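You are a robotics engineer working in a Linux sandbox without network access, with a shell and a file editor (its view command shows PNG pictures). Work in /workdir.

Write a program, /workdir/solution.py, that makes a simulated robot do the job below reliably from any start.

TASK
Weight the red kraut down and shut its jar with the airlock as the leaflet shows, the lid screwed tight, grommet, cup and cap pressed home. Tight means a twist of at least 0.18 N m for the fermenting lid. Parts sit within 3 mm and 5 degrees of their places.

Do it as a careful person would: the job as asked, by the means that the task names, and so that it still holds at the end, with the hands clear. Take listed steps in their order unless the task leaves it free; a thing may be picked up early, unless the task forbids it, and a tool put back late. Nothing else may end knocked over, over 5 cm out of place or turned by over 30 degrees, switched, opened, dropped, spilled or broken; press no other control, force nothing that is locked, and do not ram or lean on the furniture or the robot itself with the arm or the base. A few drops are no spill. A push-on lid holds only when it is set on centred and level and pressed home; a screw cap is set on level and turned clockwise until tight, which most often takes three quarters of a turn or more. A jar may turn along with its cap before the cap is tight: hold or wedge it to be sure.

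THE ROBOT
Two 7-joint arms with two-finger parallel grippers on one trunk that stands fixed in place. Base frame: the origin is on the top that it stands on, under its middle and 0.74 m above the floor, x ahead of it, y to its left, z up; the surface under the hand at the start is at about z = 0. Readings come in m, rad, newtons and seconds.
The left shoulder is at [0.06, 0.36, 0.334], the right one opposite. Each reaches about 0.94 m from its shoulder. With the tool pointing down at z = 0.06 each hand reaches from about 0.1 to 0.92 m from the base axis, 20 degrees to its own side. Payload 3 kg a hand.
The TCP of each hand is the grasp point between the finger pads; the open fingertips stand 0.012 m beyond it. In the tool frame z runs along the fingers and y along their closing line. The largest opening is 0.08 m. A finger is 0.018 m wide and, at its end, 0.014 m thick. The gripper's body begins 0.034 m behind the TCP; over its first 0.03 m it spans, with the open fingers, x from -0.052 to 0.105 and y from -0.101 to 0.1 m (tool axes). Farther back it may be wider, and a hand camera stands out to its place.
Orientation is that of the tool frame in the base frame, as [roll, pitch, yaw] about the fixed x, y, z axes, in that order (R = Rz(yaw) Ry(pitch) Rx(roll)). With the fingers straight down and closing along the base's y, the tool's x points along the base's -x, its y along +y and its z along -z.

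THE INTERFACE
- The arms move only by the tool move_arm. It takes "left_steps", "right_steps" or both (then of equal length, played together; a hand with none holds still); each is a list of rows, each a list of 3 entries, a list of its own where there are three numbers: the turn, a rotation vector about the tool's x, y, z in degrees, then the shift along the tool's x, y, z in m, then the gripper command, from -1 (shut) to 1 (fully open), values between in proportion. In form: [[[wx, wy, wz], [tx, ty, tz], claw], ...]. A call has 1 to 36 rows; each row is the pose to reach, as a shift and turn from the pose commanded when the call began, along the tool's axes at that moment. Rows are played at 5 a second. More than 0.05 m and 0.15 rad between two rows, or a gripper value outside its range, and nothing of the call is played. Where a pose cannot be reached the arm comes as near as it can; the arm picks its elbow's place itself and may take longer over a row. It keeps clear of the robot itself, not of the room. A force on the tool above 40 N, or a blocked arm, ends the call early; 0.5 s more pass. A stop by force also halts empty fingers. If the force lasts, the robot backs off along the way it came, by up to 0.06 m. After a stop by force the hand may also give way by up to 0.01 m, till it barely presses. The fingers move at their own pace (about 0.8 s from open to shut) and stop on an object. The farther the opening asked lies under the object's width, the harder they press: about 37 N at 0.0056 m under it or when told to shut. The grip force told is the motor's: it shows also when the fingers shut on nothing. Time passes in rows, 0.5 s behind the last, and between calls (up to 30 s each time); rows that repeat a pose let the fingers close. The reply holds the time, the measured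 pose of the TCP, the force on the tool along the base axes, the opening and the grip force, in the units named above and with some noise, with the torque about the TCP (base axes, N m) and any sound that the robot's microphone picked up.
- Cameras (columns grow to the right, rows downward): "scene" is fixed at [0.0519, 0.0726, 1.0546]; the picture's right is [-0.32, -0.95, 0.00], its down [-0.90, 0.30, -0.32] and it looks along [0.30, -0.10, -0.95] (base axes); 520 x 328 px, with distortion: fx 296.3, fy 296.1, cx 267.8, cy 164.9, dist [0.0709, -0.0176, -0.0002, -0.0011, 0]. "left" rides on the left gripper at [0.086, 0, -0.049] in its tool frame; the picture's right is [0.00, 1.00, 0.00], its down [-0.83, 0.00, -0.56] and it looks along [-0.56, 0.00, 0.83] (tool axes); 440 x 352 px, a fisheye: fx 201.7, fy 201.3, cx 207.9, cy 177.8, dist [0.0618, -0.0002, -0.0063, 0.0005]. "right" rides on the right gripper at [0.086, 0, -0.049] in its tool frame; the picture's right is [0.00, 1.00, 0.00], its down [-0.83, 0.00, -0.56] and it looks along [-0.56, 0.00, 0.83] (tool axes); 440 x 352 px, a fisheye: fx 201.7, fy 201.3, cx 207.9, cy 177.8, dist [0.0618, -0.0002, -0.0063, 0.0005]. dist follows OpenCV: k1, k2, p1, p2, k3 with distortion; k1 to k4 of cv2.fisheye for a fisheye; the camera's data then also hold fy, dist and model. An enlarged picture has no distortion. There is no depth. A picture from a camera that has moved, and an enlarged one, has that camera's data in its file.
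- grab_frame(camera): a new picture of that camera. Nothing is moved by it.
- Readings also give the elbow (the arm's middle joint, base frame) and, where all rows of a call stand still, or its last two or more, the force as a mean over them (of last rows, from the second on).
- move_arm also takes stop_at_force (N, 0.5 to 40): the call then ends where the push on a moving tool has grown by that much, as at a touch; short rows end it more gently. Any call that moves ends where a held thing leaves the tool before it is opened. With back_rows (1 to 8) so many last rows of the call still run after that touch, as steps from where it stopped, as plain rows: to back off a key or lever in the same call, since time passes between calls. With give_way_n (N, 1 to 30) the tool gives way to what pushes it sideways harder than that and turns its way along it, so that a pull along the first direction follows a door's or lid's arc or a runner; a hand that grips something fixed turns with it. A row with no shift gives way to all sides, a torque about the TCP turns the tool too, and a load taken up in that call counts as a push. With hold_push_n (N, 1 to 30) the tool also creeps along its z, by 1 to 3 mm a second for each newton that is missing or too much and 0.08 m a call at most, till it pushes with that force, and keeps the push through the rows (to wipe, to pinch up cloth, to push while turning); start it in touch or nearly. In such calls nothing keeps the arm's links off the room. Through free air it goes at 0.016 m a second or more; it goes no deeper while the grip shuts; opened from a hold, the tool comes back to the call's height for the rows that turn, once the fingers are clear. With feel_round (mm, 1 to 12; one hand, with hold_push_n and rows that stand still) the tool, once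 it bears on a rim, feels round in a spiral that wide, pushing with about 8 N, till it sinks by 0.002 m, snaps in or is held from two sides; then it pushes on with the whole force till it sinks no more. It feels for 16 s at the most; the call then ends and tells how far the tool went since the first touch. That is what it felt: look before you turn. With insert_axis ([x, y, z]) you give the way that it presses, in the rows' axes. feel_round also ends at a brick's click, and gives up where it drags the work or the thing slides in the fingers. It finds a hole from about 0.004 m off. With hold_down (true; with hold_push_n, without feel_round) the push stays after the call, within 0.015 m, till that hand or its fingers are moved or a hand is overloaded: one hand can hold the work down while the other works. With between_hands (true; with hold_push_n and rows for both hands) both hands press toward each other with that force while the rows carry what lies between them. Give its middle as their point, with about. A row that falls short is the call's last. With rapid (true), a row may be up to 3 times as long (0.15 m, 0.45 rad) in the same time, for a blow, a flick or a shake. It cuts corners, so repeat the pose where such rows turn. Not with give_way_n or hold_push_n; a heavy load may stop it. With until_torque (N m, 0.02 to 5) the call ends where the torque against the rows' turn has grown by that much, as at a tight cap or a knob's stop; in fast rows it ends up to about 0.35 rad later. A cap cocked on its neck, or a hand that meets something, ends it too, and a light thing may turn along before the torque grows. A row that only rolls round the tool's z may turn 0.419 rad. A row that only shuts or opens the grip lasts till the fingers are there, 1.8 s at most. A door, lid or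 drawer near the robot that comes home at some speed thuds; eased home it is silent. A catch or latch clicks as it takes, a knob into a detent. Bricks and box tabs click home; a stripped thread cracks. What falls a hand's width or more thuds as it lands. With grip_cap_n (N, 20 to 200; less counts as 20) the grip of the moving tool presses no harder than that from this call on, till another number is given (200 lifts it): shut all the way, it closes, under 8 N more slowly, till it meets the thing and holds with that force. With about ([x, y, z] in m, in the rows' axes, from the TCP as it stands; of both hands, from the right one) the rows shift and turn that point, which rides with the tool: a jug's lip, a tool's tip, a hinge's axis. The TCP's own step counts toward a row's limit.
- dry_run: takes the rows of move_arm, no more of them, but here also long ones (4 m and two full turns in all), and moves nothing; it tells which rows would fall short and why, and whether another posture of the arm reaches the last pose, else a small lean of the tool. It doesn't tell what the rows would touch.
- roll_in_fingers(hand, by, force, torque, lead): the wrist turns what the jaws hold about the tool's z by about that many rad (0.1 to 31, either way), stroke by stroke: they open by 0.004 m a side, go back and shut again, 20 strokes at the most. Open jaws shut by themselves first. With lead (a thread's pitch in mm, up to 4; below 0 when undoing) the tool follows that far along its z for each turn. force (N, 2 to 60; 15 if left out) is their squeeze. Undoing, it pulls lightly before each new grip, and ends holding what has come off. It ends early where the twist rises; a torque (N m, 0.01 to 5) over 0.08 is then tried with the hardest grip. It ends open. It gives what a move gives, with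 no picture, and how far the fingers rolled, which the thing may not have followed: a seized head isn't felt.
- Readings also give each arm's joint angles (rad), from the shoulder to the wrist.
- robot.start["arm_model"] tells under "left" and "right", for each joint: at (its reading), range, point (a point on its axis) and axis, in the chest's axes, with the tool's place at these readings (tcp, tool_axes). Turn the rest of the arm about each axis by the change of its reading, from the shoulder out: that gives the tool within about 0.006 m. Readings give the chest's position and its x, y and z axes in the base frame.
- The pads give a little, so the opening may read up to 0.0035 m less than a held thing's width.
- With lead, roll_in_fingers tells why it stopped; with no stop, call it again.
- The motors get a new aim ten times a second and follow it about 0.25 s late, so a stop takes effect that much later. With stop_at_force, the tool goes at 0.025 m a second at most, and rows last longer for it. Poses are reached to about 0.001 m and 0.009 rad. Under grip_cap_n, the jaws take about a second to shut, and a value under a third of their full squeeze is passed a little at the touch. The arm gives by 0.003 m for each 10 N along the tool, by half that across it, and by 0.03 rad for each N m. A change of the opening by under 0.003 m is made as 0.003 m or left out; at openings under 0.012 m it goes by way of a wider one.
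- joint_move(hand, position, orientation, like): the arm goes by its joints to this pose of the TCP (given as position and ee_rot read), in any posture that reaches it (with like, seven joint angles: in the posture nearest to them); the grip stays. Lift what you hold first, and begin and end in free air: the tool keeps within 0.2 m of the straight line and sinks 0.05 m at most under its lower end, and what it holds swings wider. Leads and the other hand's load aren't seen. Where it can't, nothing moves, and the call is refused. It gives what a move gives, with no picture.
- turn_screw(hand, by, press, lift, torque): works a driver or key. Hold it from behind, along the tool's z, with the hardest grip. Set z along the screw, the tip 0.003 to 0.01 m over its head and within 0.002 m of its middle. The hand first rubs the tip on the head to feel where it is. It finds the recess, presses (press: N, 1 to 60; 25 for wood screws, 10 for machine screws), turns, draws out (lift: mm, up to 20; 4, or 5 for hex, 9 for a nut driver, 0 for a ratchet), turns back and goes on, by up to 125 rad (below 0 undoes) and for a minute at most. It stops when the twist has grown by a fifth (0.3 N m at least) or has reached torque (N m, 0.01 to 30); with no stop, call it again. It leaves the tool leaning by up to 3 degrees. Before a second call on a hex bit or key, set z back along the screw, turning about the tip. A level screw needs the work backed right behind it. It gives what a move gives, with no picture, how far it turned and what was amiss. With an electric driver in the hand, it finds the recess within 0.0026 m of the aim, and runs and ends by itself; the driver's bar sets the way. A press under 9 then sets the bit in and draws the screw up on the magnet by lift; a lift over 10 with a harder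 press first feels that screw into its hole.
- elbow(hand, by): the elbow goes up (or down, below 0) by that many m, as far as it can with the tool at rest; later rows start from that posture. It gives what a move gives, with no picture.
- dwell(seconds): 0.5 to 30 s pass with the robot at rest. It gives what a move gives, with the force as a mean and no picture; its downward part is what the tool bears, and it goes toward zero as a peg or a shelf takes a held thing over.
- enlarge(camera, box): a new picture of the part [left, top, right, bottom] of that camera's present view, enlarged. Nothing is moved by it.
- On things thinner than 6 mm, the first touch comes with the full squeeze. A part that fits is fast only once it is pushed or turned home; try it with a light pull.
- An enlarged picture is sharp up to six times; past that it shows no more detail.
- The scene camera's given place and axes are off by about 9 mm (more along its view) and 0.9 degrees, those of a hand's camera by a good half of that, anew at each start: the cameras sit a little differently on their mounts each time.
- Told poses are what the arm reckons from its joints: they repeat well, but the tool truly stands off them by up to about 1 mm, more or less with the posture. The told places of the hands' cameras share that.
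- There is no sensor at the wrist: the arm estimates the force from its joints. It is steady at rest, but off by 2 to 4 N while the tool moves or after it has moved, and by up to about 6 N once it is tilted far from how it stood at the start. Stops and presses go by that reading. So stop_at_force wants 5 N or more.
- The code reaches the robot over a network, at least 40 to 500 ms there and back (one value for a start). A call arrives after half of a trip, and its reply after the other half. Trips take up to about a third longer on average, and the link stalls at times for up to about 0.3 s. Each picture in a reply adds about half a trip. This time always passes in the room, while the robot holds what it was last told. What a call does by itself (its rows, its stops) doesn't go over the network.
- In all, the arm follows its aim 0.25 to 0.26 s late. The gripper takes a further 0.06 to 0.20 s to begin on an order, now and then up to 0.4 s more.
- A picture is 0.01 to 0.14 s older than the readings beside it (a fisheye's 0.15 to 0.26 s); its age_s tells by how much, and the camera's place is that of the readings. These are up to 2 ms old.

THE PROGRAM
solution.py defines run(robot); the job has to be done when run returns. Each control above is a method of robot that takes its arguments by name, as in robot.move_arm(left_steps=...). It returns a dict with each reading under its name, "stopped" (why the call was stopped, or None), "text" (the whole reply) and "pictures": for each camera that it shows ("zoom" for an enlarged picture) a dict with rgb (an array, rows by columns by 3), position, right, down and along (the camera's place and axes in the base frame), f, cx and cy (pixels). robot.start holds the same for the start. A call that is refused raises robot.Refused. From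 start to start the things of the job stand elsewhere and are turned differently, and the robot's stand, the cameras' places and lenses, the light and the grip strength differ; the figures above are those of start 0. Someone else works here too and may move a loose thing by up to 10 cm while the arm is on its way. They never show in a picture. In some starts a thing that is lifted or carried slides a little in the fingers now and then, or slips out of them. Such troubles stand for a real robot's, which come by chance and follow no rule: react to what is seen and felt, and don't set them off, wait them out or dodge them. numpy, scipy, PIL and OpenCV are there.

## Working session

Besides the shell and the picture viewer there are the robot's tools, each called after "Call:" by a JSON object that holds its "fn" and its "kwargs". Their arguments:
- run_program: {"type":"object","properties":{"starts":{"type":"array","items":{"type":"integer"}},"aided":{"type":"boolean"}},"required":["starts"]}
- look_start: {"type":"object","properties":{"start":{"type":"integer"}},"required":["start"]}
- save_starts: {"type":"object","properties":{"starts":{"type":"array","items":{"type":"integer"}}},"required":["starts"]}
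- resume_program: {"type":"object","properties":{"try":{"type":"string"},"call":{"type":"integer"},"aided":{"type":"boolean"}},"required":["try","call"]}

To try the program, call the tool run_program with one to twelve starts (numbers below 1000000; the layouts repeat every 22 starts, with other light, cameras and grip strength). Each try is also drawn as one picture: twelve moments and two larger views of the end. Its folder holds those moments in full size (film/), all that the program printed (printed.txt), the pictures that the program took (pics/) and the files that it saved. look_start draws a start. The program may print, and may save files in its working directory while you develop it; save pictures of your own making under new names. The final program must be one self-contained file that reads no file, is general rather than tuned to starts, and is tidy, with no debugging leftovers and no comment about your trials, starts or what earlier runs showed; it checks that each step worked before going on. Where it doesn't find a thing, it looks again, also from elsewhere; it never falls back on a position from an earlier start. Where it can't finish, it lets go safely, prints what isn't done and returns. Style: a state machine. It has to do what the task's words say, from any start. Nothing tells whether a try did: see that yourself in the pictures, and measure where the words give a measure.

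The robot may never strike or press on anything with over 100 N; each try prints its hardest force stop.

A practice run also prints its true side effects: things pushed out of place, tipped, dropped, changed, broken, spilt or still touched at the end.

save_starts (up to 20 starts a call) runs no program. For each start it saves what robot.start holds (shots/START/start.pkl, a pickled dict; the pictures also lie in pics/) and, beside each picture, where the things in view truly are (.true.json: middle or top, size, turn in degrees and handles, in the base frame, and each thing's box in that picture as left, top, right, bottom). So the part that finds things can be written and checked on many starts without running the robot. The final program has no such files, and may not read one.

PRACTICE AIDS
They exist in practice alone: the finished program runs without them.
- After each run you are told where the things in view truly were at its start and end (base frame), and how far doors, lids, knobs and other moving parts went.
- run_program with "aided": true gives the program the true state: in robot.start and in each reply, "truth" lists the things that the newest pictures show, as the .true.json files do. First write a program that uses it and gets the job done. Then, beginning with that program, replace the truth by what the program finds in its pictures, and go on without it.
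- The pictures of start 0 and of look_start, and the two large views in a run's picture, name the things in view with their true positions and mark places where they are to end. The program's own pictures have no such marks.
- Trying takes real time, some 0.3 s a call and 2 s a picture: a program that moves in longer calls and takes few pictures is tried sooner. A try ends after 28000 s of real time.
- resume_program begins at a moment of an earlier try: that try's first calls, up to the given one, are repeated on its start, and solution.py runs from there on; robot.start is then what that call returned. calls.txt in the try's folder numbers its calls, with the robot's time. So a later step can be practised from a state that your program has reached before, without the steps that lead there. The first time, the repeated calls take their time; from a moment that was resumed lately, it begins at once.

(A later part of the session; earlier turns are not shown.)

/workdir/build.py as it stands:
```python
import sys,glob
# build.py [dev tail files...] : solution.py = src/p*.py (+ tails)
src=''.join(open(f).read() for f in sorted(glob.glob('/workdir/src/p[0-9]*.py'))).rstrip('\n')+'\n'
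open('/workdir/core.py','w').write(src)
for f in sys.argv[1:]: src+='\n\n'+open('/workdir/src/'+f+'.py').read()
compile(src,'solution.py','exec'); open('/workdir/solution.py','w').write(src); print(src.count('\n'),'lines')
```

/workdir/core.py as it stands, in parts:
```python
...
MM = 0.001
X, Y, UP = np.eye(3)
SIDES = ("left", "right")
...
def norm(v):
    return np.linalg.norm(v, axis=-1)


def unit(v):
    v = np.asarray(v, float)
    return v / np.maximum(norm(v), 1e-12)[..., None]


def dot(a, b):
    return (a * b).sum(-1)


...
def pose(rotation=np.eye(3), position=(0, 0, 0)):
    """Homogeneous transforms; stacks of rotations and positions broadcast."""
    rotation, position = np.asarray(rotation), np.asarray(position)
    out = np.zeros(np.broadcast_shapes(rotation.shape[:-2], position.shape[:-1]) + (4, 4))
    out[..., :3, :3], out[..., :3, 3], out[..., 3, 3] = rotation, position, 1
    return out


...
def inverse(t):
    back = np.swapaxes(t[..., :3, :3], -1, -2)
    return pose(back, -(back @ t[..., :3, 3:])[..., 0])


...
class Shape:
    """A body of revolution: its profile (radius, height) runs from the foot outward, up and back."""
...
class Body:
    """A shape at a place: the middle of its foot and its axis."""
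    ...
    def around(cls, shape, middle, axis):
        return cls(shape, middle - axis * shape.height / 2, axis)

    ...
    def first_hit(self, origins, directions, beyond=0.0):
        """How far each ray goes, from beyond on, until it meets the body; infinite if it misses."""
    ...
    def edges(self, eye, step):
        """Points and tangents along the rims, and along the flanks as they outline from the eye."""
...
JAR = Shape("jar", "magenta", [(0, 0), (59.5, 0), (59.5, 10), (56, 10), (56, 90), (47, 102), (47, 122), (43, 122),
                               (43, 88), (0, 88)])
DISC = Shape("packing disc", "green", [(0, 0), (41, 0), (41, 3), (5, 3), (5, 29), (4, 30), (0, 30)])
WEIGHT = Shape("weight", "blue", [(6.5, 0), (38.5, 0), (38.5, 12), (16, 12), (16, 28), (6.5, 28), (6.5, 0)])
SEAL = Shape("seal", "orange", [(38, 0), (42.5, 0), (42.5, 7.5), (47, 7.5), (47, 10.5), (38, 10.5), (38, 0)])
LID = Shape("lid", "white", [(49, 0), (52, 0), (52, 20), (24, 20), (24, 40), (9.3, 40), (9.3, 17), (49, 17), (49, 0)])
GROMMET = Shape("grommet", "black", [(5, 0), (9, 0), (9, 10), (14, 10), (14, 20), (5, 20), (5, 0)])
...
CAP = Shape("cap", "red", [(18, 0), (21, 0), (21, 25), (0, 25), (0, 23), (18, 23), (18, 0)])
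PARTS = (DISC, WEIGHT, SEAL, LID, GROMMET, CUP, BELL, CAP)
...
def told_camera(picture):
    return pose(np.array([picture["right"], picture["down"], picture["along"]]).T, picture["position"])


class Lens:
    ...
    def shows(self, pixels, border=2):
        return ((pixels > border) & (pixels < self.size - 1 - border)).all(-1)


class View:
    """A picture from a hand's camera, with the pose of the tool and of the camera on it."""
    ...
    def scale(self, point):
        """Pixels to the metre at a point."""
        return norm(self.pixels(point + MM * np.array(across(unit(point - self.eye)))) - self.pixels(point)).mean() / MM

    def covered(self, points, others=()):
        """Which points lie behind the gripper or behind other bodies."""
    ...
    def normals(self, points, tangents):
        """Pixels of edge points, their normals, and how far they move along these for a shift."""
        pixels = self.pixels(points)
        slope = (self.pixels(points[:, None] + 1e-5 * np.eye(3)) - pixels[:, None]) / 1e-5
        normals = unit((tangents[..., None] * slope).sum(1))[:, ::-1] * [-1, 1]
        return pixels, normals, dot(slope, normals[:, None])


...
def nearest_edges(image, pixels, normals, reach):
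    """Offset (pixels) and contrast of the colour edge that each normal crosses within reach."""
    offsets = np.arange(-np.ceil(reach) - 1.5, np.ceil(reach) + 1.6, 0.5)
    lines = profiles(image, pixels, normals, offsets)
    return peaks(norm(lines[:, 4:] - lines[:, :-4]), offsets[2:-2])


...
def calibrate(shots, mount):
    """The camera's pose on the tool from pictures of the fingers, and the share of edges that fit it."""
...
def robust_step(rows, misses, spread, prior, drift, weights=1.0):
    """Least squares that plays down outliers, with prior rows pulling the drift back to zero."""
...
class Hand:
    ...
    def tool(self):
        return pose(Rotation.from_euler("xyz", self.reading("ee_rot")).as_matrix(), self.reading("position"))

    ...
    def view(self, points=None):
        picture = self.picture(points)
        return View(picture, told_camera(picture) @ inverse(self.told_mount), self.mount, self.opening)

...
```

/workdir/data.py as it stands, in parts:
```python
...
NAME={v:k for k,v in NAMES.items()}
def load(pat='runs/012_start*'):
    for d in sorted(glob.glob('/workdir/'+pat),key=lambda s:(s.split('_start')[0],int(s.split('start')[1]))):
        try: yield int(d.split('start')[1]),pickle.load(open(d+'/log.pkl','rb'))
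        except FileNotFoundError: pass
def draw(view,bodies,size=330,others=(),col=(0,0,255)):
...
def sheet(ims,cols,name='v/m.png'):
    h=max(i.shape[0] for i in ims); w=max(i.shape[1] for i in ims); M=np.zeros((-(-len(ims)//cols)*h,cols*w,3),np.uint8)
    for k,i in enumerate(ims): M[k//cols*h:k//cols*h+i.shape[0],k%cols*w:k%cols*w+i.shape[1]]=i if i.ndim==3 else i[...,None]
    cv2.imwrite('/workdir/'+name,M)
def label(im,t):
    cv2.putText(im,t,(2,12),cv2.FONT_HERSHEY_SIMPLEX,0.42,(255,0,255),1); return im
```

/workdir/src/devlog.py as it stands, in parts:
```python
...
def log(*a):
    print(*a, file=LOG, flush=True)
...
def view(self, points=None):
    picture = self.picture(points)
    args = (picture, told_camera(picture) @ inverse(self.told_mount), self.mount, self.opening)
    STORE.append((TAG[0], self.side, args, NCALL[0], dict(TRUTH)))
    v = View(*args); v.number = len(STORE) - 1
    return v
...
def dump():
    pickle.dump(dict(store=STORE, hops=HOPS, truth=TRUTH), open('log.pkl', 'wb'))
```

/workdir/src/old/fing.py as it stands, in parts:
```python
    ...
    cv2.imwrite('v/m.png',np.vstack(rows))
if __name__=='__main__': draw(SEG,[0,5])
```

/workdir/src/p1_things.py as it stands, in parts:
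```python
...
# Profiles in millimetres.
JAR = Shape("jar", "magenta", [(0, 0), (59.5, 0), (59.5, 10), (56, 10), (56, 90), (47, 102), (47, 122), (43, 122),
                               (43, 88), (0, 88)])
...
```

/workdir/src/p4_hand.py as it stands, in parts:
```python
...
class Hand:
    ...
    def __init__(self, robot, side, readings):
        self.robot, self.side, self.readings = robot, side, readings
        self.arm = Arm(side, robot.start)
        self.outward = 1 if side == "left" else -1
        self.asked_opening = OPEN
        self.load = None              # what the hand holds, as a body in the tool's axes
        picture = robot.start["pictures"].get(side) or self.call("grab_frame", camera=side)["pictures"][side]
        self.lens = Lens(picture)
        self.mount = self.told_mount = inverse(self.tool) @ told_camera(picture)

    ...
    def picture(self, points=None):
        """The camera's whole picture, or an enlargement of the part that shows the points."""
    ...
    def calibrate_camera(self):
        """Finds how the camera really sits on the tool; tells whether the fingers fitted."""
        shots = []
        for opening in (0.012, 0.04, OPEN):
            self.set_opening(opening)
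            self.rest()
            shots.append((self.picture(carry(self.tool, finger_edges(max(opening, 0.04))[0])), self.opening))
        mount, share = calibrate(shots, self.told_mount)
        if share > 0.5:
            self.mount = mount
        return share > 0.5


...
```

View /workdir/v/m.png

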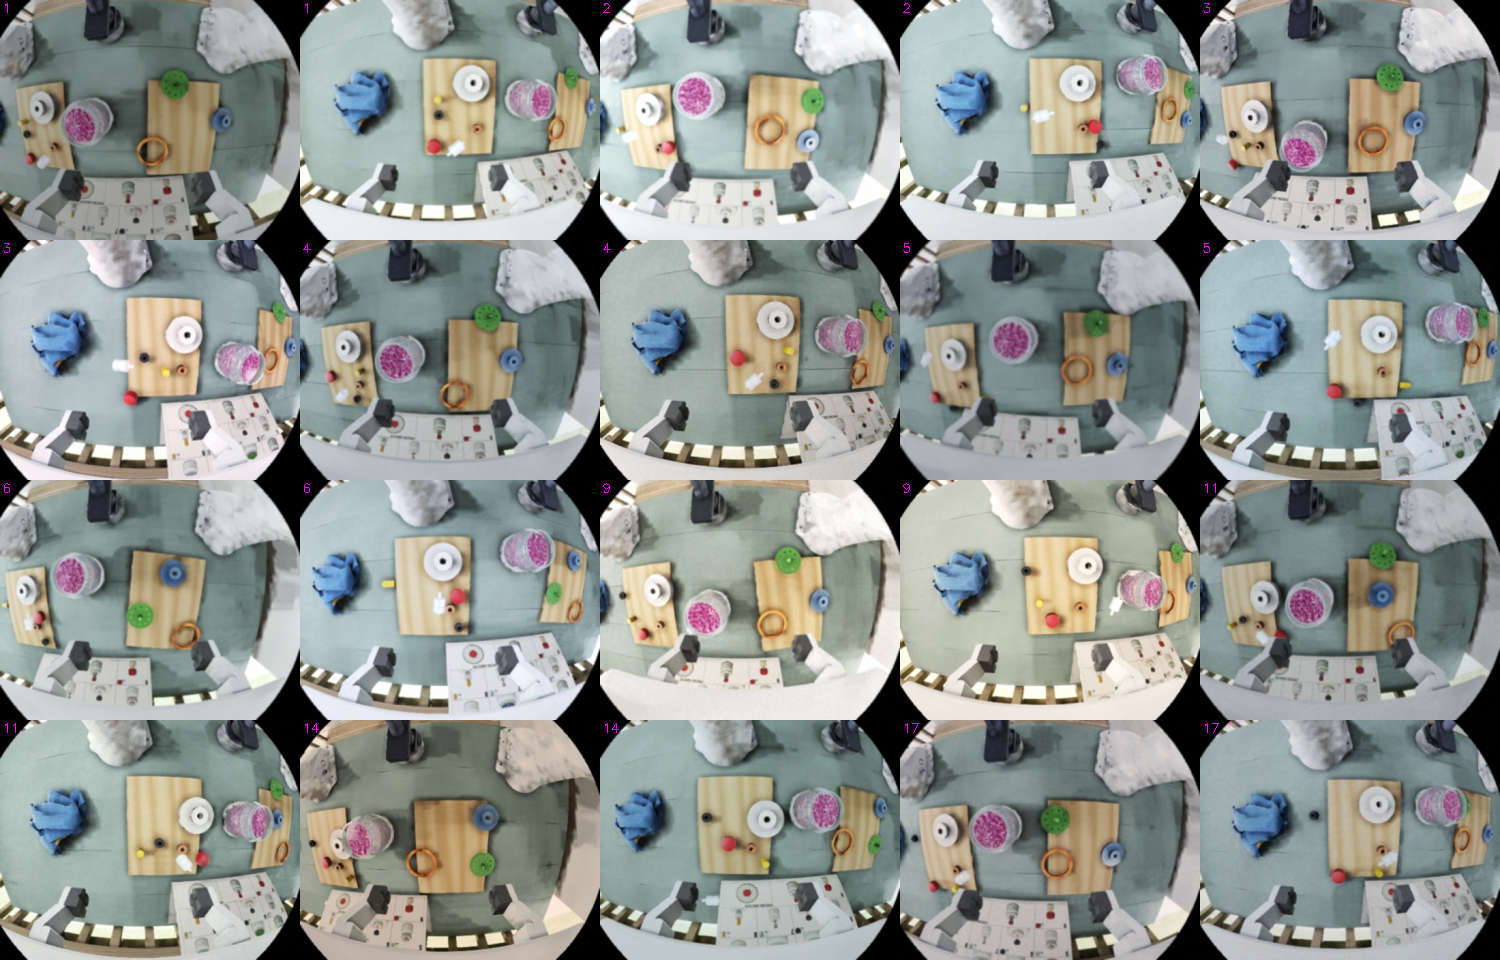

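```bash
cd /workdir && cat > geo.py <<'EOF'
# joint refinement of a part's profile from calibrated close-ups
from data import *
def obs(body,view,reach,others=(),dens=5):
    sc=view.scale(body.middle)
    P,T=body.edges(view.eye,dens/sc)
    vis=np.isinf(body.first_hit(P,unit(view.eye-P),0.0005))&~view.covered(P,others)
    P,T=P[vis],T[vis]
    if not len(P): return None
    u,n,g=view.normals(P,T); m,c=nearest_edges(view.rgb,u,n,max(reach*sc,1.5)); ok=view.lens.shows(u,3)
    return P[ok],g[ok]/sc,m[ok]/sc,c[ok],T[ok]
def move(b,st): return Body.around(b.shape,b.middle+st[:3],Rotation.from_rotvec(st[3:]).apply(b.axis))
def fit0(b,views,reaches=(3,2,1.3,0.8,0.6),rot=0.05):
    for r in reaches:
        O=[o for o in (obs(b,v,r*MM) for v in views) if o]
        if not O: return b,0
        P,g,m,c,_=(np.concatenate(x) for x in zip(*O)); ok=c>8
        st,res=robust_step(np.c_[g,np.cross(P-b.middle,g)][ok],m[ok],r*MM/3,np.diag([300]*3+[1/rot]*3),np.zeros(6)); b=move(b,st)
    return b,(abs(res)<0.0003).sum()/max(len(m),1)
def cases(shape):
    out=[]
    for k,L in load():
        S=[s for s in L['store'] if s[0]==shape.name]
        if not S: continue
        th=S[-1][4][NAME[shape]]; views=[View(*s[2]) for s in S if s[4][NAME[shape]]['centre']==th['centre']]
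        t=np.radians(th['tilt']); best=None
        for az in ([0] if th['tilt'] in (0,180) else np.radians(np.arange(0,360,15))):
            b=Body.around(shape,np.array(th['centre']),np.array([np.sin(t)*np.cos(az),np.sin(t)*np.sin(az),np.cos(t)]))
            r=fit0(b,views,(3,2,1) if az else (3,2,1.3,.8),0.03)
            if best is None or r[1]>best[1]: best=r
        out.append([k,fit0(best[0],views)[0],views,th])
    return out
def refine(shape,C,reaches=(2,1.5,1,0.8,0.6,0.5),pri=1.5):
    prof0=shape.profile.copy(); prof=prof0.copy()
    rs=np.unique(prof[:,0][prof[:,0]>0]); zs=np.unique(prof[:,1]); ri=[np.searchsorted(rs,r) if r>0 else -1 for r in prof[:,0]]; zi=np.searchsorted(zs,prof[:,1])
    x=np.r_[rs,zs]; x0=x.copy(); N=len(x)+6*len(C)
    for r in reaches:
        prof=np.c_[[x[i] if i>=0 else 0 for i in ri],x[len(rs)+zi]]; sh=Shape(shape.name,shape.colour,prof/MM); R=[];M=[];ID=[]
        for j,c in enumerate(C):
            b=c[1]=Body(sh,c[1].foot,c[1].axis)
            for v in c[2]:
                o=obs(b,v,r*MM)
                if o is None: continue
                P,g,m,ct,T=o; ok=ct>8; P,g,m,T=P[ok],g[ok],m[ok],T[ok]; z=(P-b.foot)@b.axis; rad=P-b.foot-z[:,None]*b.axis
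                J=np.zeros((len(P),N)); J[:,len(x)+6*j:len(x)+6*j+6]=np.c_[g,np.cross(P-b.middle,g)]
                a=abs(norm(rad)[:,None]-x[:len(rs)]).argmin(1); e=abs(z[:,None]-x[len(rs):]).argmin(1); circ=abs(T@b.axis)<0.01
                J[np.arange(len(P)),a]=dot(g,unit(rad)); J[np.arange(len(P)),len(rs)+e]=g@b.axis*circ
                R.append(J);M.append(m);ID.append(np.c_[a,np.where(circ,e,-1)])
        pr=np.r_[np.full(len(x),1/(pri*MM)*8),np.tile([300]*3+[10]*3,len(C))]; pr[len(x)-1]=1e7
        st,res=robust_step(np.vstack(R),np.concatenate(M),r*MM/3,np.diag(pr),np.r_[x-x0,np.zeros(6*len(C))]); x=x+st[:len(x)]
        for j,c in enumerate(C): c[1]=move(c[1],st[len(x)+6*j:len(x)+6*j+6])
    ID=np.vstack(ID)
    print(shape.name,'r',x[:len(rs)]*1e3,'z',x[len(rs):]*1e3)
    print('   edges (r,z,n,mad,med):',' '.join('(%.0f,%s %d %.2f %+.2f)'%(x[a]*1e3,'%.0f'%(x[len(rs)+e]*1e3) if e>=0 else 'L',s.sum(),np.median(abs(res[s]))*1e3,np.median(res[s])*1e3) for a,e in np.unique(ID,axis=0) for s in [(ID==[a,e]).all(1)] if s.sum()>30))
    E=np.array([np.r_[(c[1].foot+c[1].axis*(x[-1]+x[len(rs)])/2-c[3]['centre'])*1e3,c[1].tilt-c[3]['tilt']] for c in C]); print('   vs truth mean',E.mean(0),'sd',E.std(0))
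if __name__=='__main__':
    ims=[]; ALL={}
    for shape in [s for s in (JAR,)+PARTS if len(sys.argv)<2 or s.name.split()[-1] in sys.argv[1:]]:
        C=cases(shape); refine(shape,C); ALL[shape.name]=[(c[0],c[1].foot,c[1].axis) for c in C]
        for c in C[1:9:7]: ims.append(label(draw(c[2][0],[c[1]],300),str(c[0])))
    sheet(ims,5)
    if len(sys.argv)<2: pickle.dump(ALL,open('v/poses.pkl','wb'))
EOF
time python3 geo.py
```

```text
jar r [42.78 46.79 56.52 59.07] z [  1.21   9.36  87.95  91.03 101.57 122.  ]
   edges (r,z,n,mad,med): (43,88 1962 0.44 +0.02) (43,122 2880 0.36 -0.03) (47,L 214 0.45 +0.08) (47,102 687 0.49 +0.03) (47,122 2578 0.32 -0.01) (57,L 845 0.44 -0.09) (57,9 824 0.44 +0.07) (57,91 2105 0.47 -0.07) (59,L 147 0.41 +0.22) (59,1 912 0.43 -0.10) (59,9 1157 0.44 +0.10)
   vs truth mean [-0.43  0.42  1.25  1.07] sd [1.26 0.8  1.11 0.88]
packing disc r [ 4.82  5.69 40.99] z [ 0.62  3.63 27.81 30.  ]
   edges (r,z,n,mad,med): (5,30 355 0.27 +0.02) (6,L 517 0.22 +0.03) (6,4 215 0.27 +0.14) (6,28 345 0.20 +0.02) (41,1 788 0.15 -0.02) (41,4 3307 0.09 +0.00)
   vs truth mean [0.34 0.5  0.86 0.5 ] sd [0.8  0.99 0.89 0.83]
weight r [ 6.91 17.04 38.49] z [-0.03 12.06 28.  ]
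   edges (r,z,n,mad,med): (7,-0 186 0.14 +0.03) (7,28 852 0.14 -0.01) (17,L 305 0.18 +0.06) (17,12 559 0.20 +0.01) (17,28 1804 0.14 +0.00) (38,L 215 0.22 +0.08) (38,-0 1091 0.24 -0.01) (38,12 4560 0.12 -0.00)
   vs truth mean [0.14 0.41 0.26 0.36] sd [0.57 0.67 0.83 0.25]
seal r [38.77 42.04 46.62] z [ 0.18  8.65 10.5 ]
   edges (r,z,n,mad,med): (39,0 3155 0.14 +0.01) (39,10 3851 0.13 -0.00) (42,0 90 0.17 -0.06) (47,9 872 0.26 -0.08) (47,10 4336 0.11 +0.01)
   vs truth mean [-0.04  0.39  1.35  0.9 ] sd [0.59 0.57 0.84 0.45]
lid r [ 8.59 24.02 49.   51.79] z [ 0.95 16.77 20.17 40.  ]
   edges (r,z,n,mad,med): (9,17 167 0.21 -0.03) (9,40 666 0.34 -0.03) (24,L 268 0.21 +0.02) (24,20 539 0.31 +0.04) (24,40 1454 0.25 -0.00) (52,L 231 0.23 +0.04) (52,1 801 0.30 -0.04) (52,20 3358 0.13 +0.00)
   vs truth mean [-0.07  0.31  1.07  0.43] sd [1.09 0.62 0.72 0.43]
grommet r [ 5.9   8.13 13.75] z [ 0.99 10.02 20.  ]
   edges (r,z,n,mad,med): (6,1 208 0.27 +0.00) (6,20 926 0.13 +0.00) (8,L 41 0.07 +0.01) (8,1 291 0.20 +0.04) (8,10 61 0.11 +0.01) (14,L 431 0.08 +0.00) (14,10 1089 0.13 -0.00) (14,20 2211 0.07 +0.00)
   vs truth mean [0.04 0.36 1.84 1.81] sd [1.01 0.8  1.33 2.95]
cup r [ 4.53 17.38 17.38] z [ 1.28 19.07 23.18 58.28 66.  ]
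   edges (r,z,n,mad,med): (5,L 511 0.09 -0.00) (5,1 246 0.27 +0.04) (5,19 88 0.24 -0.01) (5,66 195 0.25 +0.02) (17,23 297 0.19 -0.03) (17,58 837 0.09 -0.01) (17,L 1074 0.19 -0.02) (17,19 1091 0.22 +0.04) (17,58 883 0.09 -0.01)
   vs truth mean [-0.25  0.29  0.63 -0.25] sd [1.1  0.78 1.29 0.54]
bell r [8.75 9.47] z [ 0.7 36.  38. ]
   edges (r,z,n,mad,med): (9,1 111 0.12 +0.01) (9,L 1686 0.12 +0.02) (9,1 863 0.17 +0.01) (9,38 1679 0.15 -0.01)
   vs truth mean [-0.28  0.52  0.28  1.11] sd [0.97 0.75 1.54 1.03]
cap r [18.   20.74] z [ 1.43 23.   25.  ]
   edges (r,z,n,mad,med): (21,L 705 0.10 +0.00) (21,1 1093 0.12 -0.01) (21,25 3499 0.14 +0.00)
   vs truth mean [0.21 1.   0.1  0.63] sd [0.78 1.08 1.1  0.72]
real	0m27.338s
user	0m32.636s
sys	0m0.367s
```

View /workdir/v/m.png

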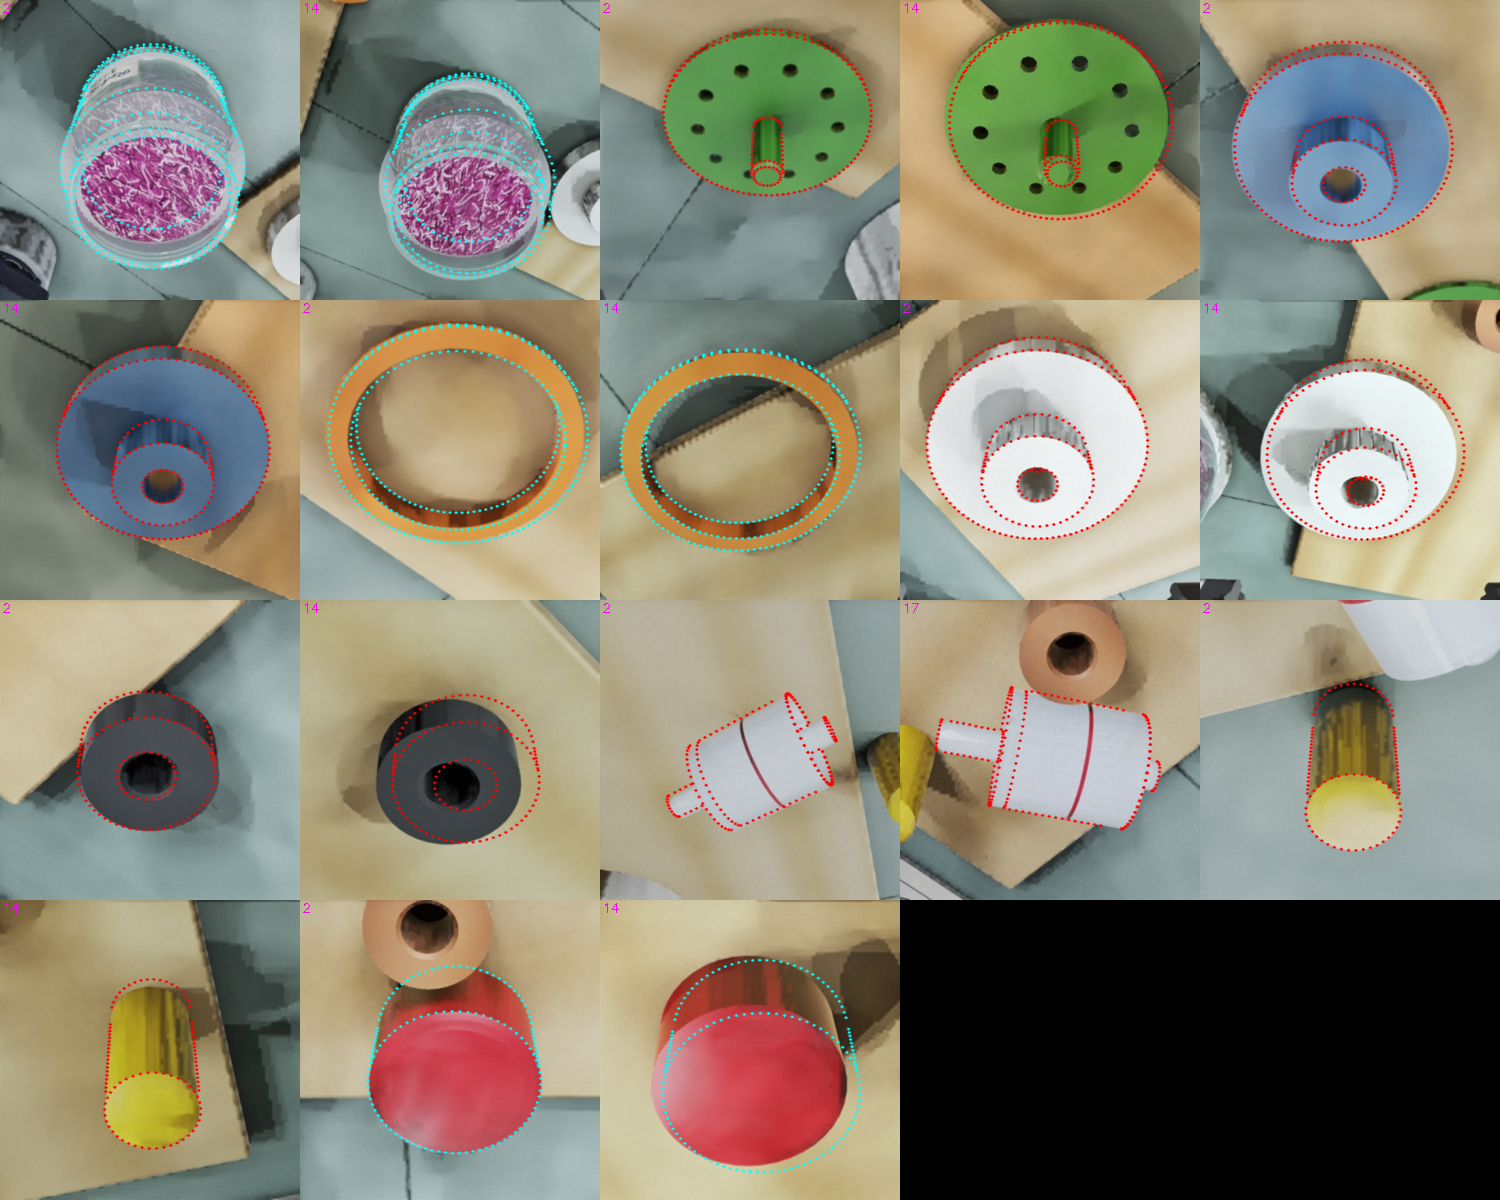

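```bash
cd /workdir && cat > /tmp/t_d.py <<'EOF'
import sys; sys.path.insert(0,'/workdir')
from geo import *
PO=pickle.load(open('v/poses.pkl','rb'))
for k,L in load():
    for h in SIDES:
        rows=[]; A=[];B=[]
        for s in L['store']:
            if s[1]!=h: continue
            told=inverse(s[2][1])@told_camera(s[2][0]); mount=s[2][2]
            sh=[x for x in (DISC,WEIGHT,SEAL,LID,GROMMET,CAP) if x.name==s[0]]
            if not sh: continue
            th=s[4][NAME[sh[0]]]
            if th['tilt'] not in (0,180): continue
            v=View(*s[2]); b0=Body.around(sh[0],np.array(th['centre']),UP*(1 if th['tilt']==0 else -1)); b,q=fit0(b0,[v],(4,3,2,1.3,.8,.6),0.001)
            if q>0.3: rows.append((v.tool[:3,:3].T@(b.middle-b0.middle))*1e3); A.append(np.c_[v.tool[:3,:3],np.eye(3)]); B.append((b.middle-b0.middle)*1e3)
        d=(told[:3,3]-[0.086,0,-0.049])*1e3
        A=np.vstack(A);B=np.concatenate(B); x=np.linalg.solve(A.T@A+np.diag([0,0,0,.01,.01,30]),A.T@B)
        print(k,h[0],'told-nom',d,'mount-told',(mount[:3,3]-told[:3,3])*1e3,'n',len(rows),'tool-fixed err',x[:3],'base err',x[3:5],'rms',(A@x-B).std().round(2))
EOF
python3 /tmp/t_d.py
```

```text
1 l told-nom [-0.18 -0.88  0.01] mount-told [-2.36  4.41  8.01] n 6 tool-fixed err [ 0.31  0.99 -1.74] base err [-0.42 -0.56] rms 0.85
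1 r told-nom [-2.18 -0.46  1.73] mount-told [12.39 -0.78 -9.88] n 9 tool-fixed err [0.31 0.53 0.25] base err [ 1.53 -0.39] rms 0.62
2 l told-nom [0.49 0.56 0.1 ] mount-told [ 0.26 -0.41 -3.55] n 7 tool-fixed err [-0.58 -0.67 -1.02] base err [-0.3   1.32] rms 0.55
2 r told-nom [-2.8  -0.28  5.6 ] mount-told [ 10.47   0.35 -15.45] n 9 tool-fixed err [-1.44  0.21  0.74] base err [-1.15 -0.13] rms 0.59
3 l told-nom [ 1.01  0.02 -0.01] mount-told [-5.05 -0.27  0.89] n 6 tool-fixed err [-1.33  0.22 -0.87] base err [-1.2 -0.3] rms 0.62
3 r told-nom [ 0.3  -1.74  0.1 ] mount-told [4.12 5.55 3.19] n 6 tool-fixed err [-0.7   1.98 -0.11] base err [-0.49 -1.48] rms 0.16
4 l told-nom [-0.58  0.47 -0.2 ] mount-told [ 2.16 -1.68 -5.56] n 8 tool-fixed err [ 0.53 -0.4  -1.32] base err [0.69 0.28] rms 1.02
4 r told-nom [-0.22  0.91  0.2 ] mount-told [-2.25  1.83 -1.28] n 9 tool-fixed err [-0.15 -1.01  0.21] base err [0.82 1.21] rms 0.6
5 l told-nom [-0.5   0.77 -0.1 ] mount-told [ 2.88 -2.47 -8.12] n 7 tool-fixed err [ 0.42 -0.63 -0.92] base err [0.42 1.17] rms 0.56
5 r told-nom [0.41 1.46 0.27] mount-told [4.38 1.12 3.11] n 9 tool-fixed err [-0.75 -1.36  0.54] base err [-1.06  1.98] rms 0.53
6 l told-nom [0.31 1.06 0.1 ] mount-told [-1.16 -1.06 -3.34] n 9 tool-fixed err [-0.53 -0.76 -1.06] base err [-0.45  0.4 ] rms 0.5
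6 r told-nom [ 1.21  0.33 -0.05] mount-told [ 1.18 -3.19  0.82] n 8 tool-fixed err [-1.27 -0.24  1.27] base err [-1.04  1.48] rms 0.87
9 l told-nom [-1.2   0.68  1.2 ] mount-told [  3.76  -4.79 -14.46] n 8 tool-fixed err [ 0.17 -0.64 -1.19] base err [0.63 0.97] rms 0.59
9 r told-nom [0.9  1.09 0.  ] mount-told [ 4.92 -4.54 -5.08] n 8 tool-fixed err [-1.21 -1.01  0.83] base err [-0.93  0.7 ] rms 0.71
11 l told-nom [-1.01 -0.58  0.1 ] mount-told [-0.08  0.67 -4.29] n 6 tool-fixed err [ 1.09  0.49 -0.95] base err [ 0.79 -0.37] rms 0.61
11 r told-nom [-1.1   0.38  0.2 ] mount-told [2.14 2.33 3.16] n 6 tool-fixed err [ 1.03 -0.53 -0.08] base err [1.09 0.48] rms 0.18
14 l told-nom [-0.21  0.93 -0.  ] mount-told [2.71 2.33 0.29] n 4 tool-fixed err [-0.09 -1.13 -0.83] base err [0.25 1.43] rms 0.25
14 r told-nom [ 1.09  1.06 -0.1 ] mount-told [ 0.65 -4.94 -2.57] n 12 tool-fixed err [-1.67 -1.41  0.24] base err [-1.05  1.52] rms 0.89
17 l told-nom [-0.21  1.06  0.2 ] mount-told [-1.63  3.87  6.15] n 9 tool-fixed err [ 0.11 -1.09 -1.23] base err [0.01 1.49] rms 0.86
17 r told-nom [ 0.8   0.71 -0.35] mount-told [ 3.12 -3.34 -2.48] n 9 tool-fixed err [-1.55 -0.64  0.24] base err [-0.18  0.84] rms 0.56
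```

```bash
cd /workdir && cat > /tmp/t_d2.py <<'EOF'
import sys,re; sys.path.insert(0,'/workdir')
from data import *
N=pose(Rotation.from_euler('zyx',[90,-34.21,0],degrees=True).as_matrix(),[0.086,0,-0.049])
for k,L in load('runs/012_start1[47]'):
    pos={}
    for l in open(f'runs/012_start{k}/log.txt'):
        m=re.match(r'  #(\d+) t\d+ (\w+) .*-> \[(.*?)\]',l)
        if m: pos[int(m[1])]=(m[2],np.array(m[3].split(),float))
    for s in L['store'][3:18 if k==14 else 6]:
        n=max(i for i in pos if i<s[3] and pos[i][0]==s[1]); T=told_camera(s[2][0])@inverse(N); d=(T[:3,3]-pos[n][1])*1e3
        print(k,s[0],s[1],'base',d,'tool',T[:3,:3].T@d,'yaw %.0f'%np.degrees(np.arctan2(-T[1,0],-T[0,0])))
EOF
python3 /tmp/t_d2.py
```

```text
14 survey right base [-1.01  0.84  0.14] tool [0.98 0.84 0.25] yaw 0
14 survey right base [-0.92  0.93  0.17] tool [0.91 0.93 0.19] yaw 0
14 survey right base [0.28 1.84 0.03] tool [-0.25  1.84 -0.13] yaw 0
14 packing disc left base [-0.01  1.33  0.01] tool [ 0.95  0.93 -0.01] yaw -45
14 packing disc left base [ 0.09  1.23 -0.07] tool [-0.52 -1.11  0.16] yaw 150
14 packing disc left base [ 0.54  1.35 -0.03] tool [-1.23  0.57 -0.53] yaw 45
14 weight left base [ 0.66  0.96 -0.04] tool [ 1.05 -0.5   0.05] yaw -150
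14 jar right base [-0.75  1.03 -0.08] tool [-0.14 -1.26  0.07] yaw -150
14 jar right base [-1.5   1.07 -0.28] tool [ 1.84 -0.3  -0.04] yaw -45
14 jar right base [-1.21  1.3   0.07] tool [-0.03  1.78 -0.09] yaw 45
14 seal right base [-0.63  0.76  0.26] tool [-0.34  0.93 -0.26] yaw 60
14 seal right base [-1.13  1.58  0.02] tool [-1.74 -0.8   0.29] yaw 150
14 seal right base [-1.29  1.65  0.77] tool [2.09 0.78 0.12] yaw -30
14 lid right base [-0.89  1.51 -0.14] tool [-0.48 -1.69  0.14] yaw -165
14 lid right base [-1.02  1.08 -0.  ] tool [ 1.4   0.43 -0.24] yaw -30
17 survey right base [-0.93  0.72  0.01] tool [0.86 0.72 0.34] yaw -0
17 survey right base [-0.83  0.5  -0.11] tool [0.73 0.5  0.41] yaw 0
17 survey right base [-1.12  0.68 -0.08] tool [1.01 0.67 0.49] yaw -0
```

```bash
cd /workdir && cat >> data.py <<'EOF'
import re
_load=load
def load(pat='runs/012_start*'):
    for k,L in _load(pat):
        if '012' in pat:   # these logs predate taking the tool's place from the readings
            pos={}
            for l in open(f'/workdir/runs/012_start{k}/log.txt'):
                m=re.match(r'  #(\d+) t\d+ (\w+) .*-> \[(.*?)\]',l)
                if m: pos[int(m[1])]=(m[2],np.array(m[3].split(),float))
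            for s in L['store']: s[2][1][:3,3]=pos[max(i for i in pos if i<s[3] and pos[i][0]==s[1])][1]
        yield k,L
EOF
python3 /tmp/t_d.py | cut -d']' -f1,3- | sed 's/told-nom.*\] n/n/'
```

```text
1 l n 6 tool-fixed err [ 0.21  0.08 -1.69] base err [-0.69  0.2 ] rms 0.85
1 r n 9 tool-fixed err [-0.6   0.06  0.34] base err [ 0.59 -0.11] rms 0.74
2 l n 7 tool-fixed err [-0.11 -0.03 -0.92] base err [0.11 0.66] rms 0.49
2 r n 9 tool-fixed err [-0.33  0.04  0.74] base err [-0.13 -0.2 ] rms 0.59
3 l n 6 tool-fixed err [-0.18  0.16 -0.98] base err [-0.1  0.2] rms 0.63
3 r n 6 tool-fixed err [-0.38  0.03 -0.14] base err [-0.23 -0.12] rms 0.21
4 l n 8 tool-fixed err [-0.15  0.06 -1.46] base err [-0.09 -0.02] rms 1.0
4 r n 9 tool-fixed err [-0.29 -0.06  0.4 ] base err [0.59 0.35] rms 0.6
5 l n 7 tool-fixed err [ 0.04 -0.06 -0.92] base err [-0.35  0.17] rms 0.53
5 r n 9 tool-fixed err [-0.25 -0.14  0.85] base err [-0.56  0.31] rms 0.63
6 l n 9 tool-fixed err [-0.06  0.12 -0.85] base err [ 0.02 -0.22] rms 0.44
6 r n 8 tool-fixed err [-0.02 -0.03  1.3 ] base err [0.2  1.16] rms 0.86
9 l n 8 tool-fixed err [-0.36  0.05 -1.03] base err [0.09 0.14] rms 0.47
9 r n 8 tool-fixed err [-0.39  0.1   0.86] base err [-0.37 -0.36] rms 0.73
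11 l n 6 tool-fixed err [-0.12  0.06 -0.96] base err [-0.01  0.07] rms 0.56
11 r n 6 tool-fixed err [-0.18 -0.04  0.08] base err [-0.03  0.  ] rms 0.16
14 l n 4 tool-fixed err [-0.34 -0.18 -0.9 ] base err [-0.07  0.21] rms 0.28
14 r n 12 tool-fixed err [-0.62 -0.18  0.31] base err [-0.03  0.24] rms 0.83
17 l n 9 tool-fixed err [-0.07  0.04 -1.01] base err [-0.06  0.47] rms 0.82
17 r n 9 tool-fixed err [-0.82 -0.01  0.04] base err [0.66 0.02] rms 0.58
```

```bash
cd /workdir && python3 - <<'EOF'
s=open('src/p4_hand.py').read()
s=s.replace("""        picture = self.picture(points)
        return View(picture, told_camera(picture) @ inverse(self.told_mount), self.mount, self.opening)""","""        return View(self.picture(points), self.tool, self.mount, self.opening)""")
s=s.replace("self.mount = self.told_mount = inverse","self.mount = inverse").replace("calibrate(shots, self.told_mount)","calibrate(shots, self.mount)")
open('src/p4_hand.py','w').write(s)
s=open('src/devlog.py').read()
s=s.replace("told_camera(picture) @ inverse(self.told_mount)","self.tool")
open('src/devlog.py','w').write(s)
s=open('src/p1_things.py').read()
i=s.index('JAR = Shape'); j=s.index('PARTS =')
s=s[:i]+'''JAR = Shape("jar", "magenta", [(0, 0), (59.5, 0), (59.5, 10), (56, 10), (56, 90), (46.5, 102), (46.5, 122), (43, 122),
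                               (43, 101), (53, 89), (53, 85), (0, 85)])
DISC = Shape("packing disc", "green", [(0, 0), (41, 0), (41, 3), (5.6, 3), (5.6, 28), (4.5, 30), (0, 30)])
WEIGHT = Shape("weight", "blue", [(7, 0), (38.5, 0), (38.5, 12), (17, 12), (17, 28), (7, 28), (7, 0)])
SEAL = Shape("seal", "orange", [(39, 0), (42.5, 0), (42.5, 8), (46.8, 8), (46.8, 10.5), (39, 10.5), (39, 0)])
LID = Shape("lid", "white", [(49, 0), (52, 0), (52, 20), (24, 20), (24, 40), (9, 40), (9, 17), (49, 17), (49, 0)])
GROMMET = Shape("grommet", "black", [(5.8, 0), (8.1, 0), (8.1, 10), (13.8, 10), (13.8, 20), (5.8, 20), (5.8, 0)])
CUP = Shape("cup", "white", [(0, 0), (4.5, 0), (4.5, 19), (17.4, 19), (17.4, 58), (15.5, 58), (15.5, 23), (4.5, 23),
                             (4.5, 66), (0, 66)])
BELL = Shape("bell", "yellow", [(8, 0), (9.5, 0), (9.5, 38), (0, 38), (0, 36), (8, 36), (8, 0)])
CAP = Shape("cap", "red", [(18, 0), (20.8, 0), (20.8, 25), (0, 25), (0, 23), (18, 23), (18, 0)])
'''+s[j:]
open('src/p1_things.py','w').write(s)
EOF
python3 build.py && python3 geo.py | cut -c1-330 && python3 - <<'EOF'
from data import *
PO=pickle.load(open('v/poses.pkl','rb')); ims=[]
D=dict(load())
for k,i in ((1,0),(5,1),(9,2),(4,2)):
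    s=[s for s in D[k]['store'] if s[0]=='jar'][i]; ims.append(cv2.resize(s[2][0]['rgb'][50:,30:-30,::-1],None,fx=1,fy=1))
for k,n,i in ((5,'bell',0),(5,'bell',1),(6,'bell',0),(6,'bell',1),(2,'cup',1),(4,'cup',1),(17,'grommet',0),(1,'lid',2)):
    S=[s for s in D[k]['store'] if s[0]==n]; ims.append(S[min(i,len(S)-1)][2][0]['rgb'][50:,30:-30,::-1])
sheet(ims,4)
EOF
```

```text
739 lines
jar r [42.78 46.74 53.17 56.96 59.03] z [  1.81  10.48  85.09  88.97  91.55 101.79 102.4  122.  ]
   edges (r,z,n,mad,med): (43,102 2064 0.34 +0.05) (43,122 3022 0.20 -0.04) (47,L 258 0.43 -0.10) (47,102 694 0.46 -0.06) (47,122 2716 0.23 +0.00) (53,85 736 0.45 +0.03) (53,89 527 0.27 -0.03) (57,L 855 0.51 +0.01) (57,10 814 0.33 +0.12) (57,92 2812 0.25 -0.02) (59,L 160 0.34 -0.01) (59,2 938 0.22 -0.05) (59,10 1122 0.46 +0.06)
   vs truth mean [-0.05  0.35  1.72  0.39] sd [0.57 0.52 0.51 0.17]
packing disc r [ 4.48  5.96 40.81] z [ 0.82  3.86 28.29 30.  ]
   edges (r,z,n,mad,med): (4,30 403 0.12 +0.01) (6,L 576 0.14 -0.02) (6,4 249 0.08 -0.03) (6,28 514 0.11 +0.04) (41,1 892 0.14 -0.03) (41,4 4012 0.07 +0.00)
   vs truth mean [0.06 0.   1.29 0.07] sd [0.3  0.39 0.31 0.33]
weight r [ 6.87 16.95 38.36] z [ 0.05 12.03 28.  ]
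   edges (r,z,n,mad,med): (7,0 198 0.17 +0.11) (7,28 1016 0.07 -0.01) (17,L 434 0.16 -0.05) (17,12 670 0.09 -0.01) (17,28 2204 0.09 +0.01) (38,L 313 0.14 -0.07) (38,0 1358 0.10 +0.01) (38,12 5577 0.09 -0.00)
   vs truth mean [-0.08  0.13  0.74  0.17] sd [0.36 0.29 0.31 0.13]
seal r [38.99 40.98 46.88] z [ 0.13 10.49 10.5 ]
   edges (r,z,n,mad,med): (39,0 3774 0.11 +0.00) (39,10 5109 0.10 -0.01) (41,0 56 0.21 -0.08) (47,10 6091 0.10 -0.00) (47,10 6092 0.10 -0.00)
   vs truth mean [-0.    0.25  0.72  0.24] sd [0.18 0.28 0.29 0.14]
lid r [ 8.61 23.96 49.   51.81] z [ 0.94 16.69 20.11 40.  ]
   edges (r,z,n,mad,med): (9,17 209 0.16 +0.01) (9,40 780 0.35 -0.01) (24,L 341 0.30 -0.05) (24,20 612 0.28 +0.11) (24,40 1995 0.15 +0.00) (52,L 328 0.18 +0.04) (52,1 1071 0.24 -0.09) (52,20 4798 0.11 +0.00)
   vs truth mean [0.   0.15 0.82 0.22] sd [0.51 0.64 0.81 0.23]
grommet r [ 6.03  7.67 13.95] z [ 0.28  9.98 20.  ]
   edges (r,z,n,mad,med): (6,0 240 0.28 +0.11) (6,20 1166 0.07 -0.01) (8,L 60 0.38 +0.00) (8,0 319 0.10 +0.01) (8,10 61 0.19 -0.01) (14,L 575 0.08 +0.01) (14,10 1357 0.08 -0.01) (14,20 3079 0.06 +0.01)
   vs truth mean [ 0.14 -0.05  0.54  0.22] sd [0.37 0.47 0.42 0.45]
cup r [ 4.58 17.47 17.47] z [ 0.84 18.82 22.94 58.4  66.  ]
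   edges (r,z,n,mad,med): (5,L 640 0.07 +0.01) (5,1 291 0.25 -0.07) (5,19 139 0.27 +0.24) (5,66 288 0.25 +0.04) (17,23 476 0.25 +0.04) (17,58 1280 0.09 -0.01) (17,L 1327 0.08 -0.00) (17,19 1434 0.21 +0.02) (17,58 1286 0.09 -0.01)
   vs truth mean [ 0.11 -0.09  0.08 -0.3 ] sd [0.56 0.37 0.66 0.44]
bell r [9.43 9.47] z [ 0.98 36.88 38.  ]
   edges (r,z,n,mad,med): (9,1 740 0.06 +0.02) (9,37 348 0.36 -0.19) (9,L 2092 0.08 +0.01) (9,1 1045 0.08 -0.02) (9,38 2129 0.08 +0.02)
   vs truth mean [ 0.04 -0.05 -0.15  0.05] sd [0.48 0.45 0.6  0.2 ]
cap r [18.  20.9] z [ 1.61 23.   25.  ]
   edges (r,z,n,mad,med): (21,L 986 0.13 +0.02) (21,2 1488 0.08 -0.00) (21,25 4640 0.08 +0.00)
   vs truth mean [ 0.11  0.25 -0.68  0.46] sd [0.54 0.55 0.69 0.96]
```

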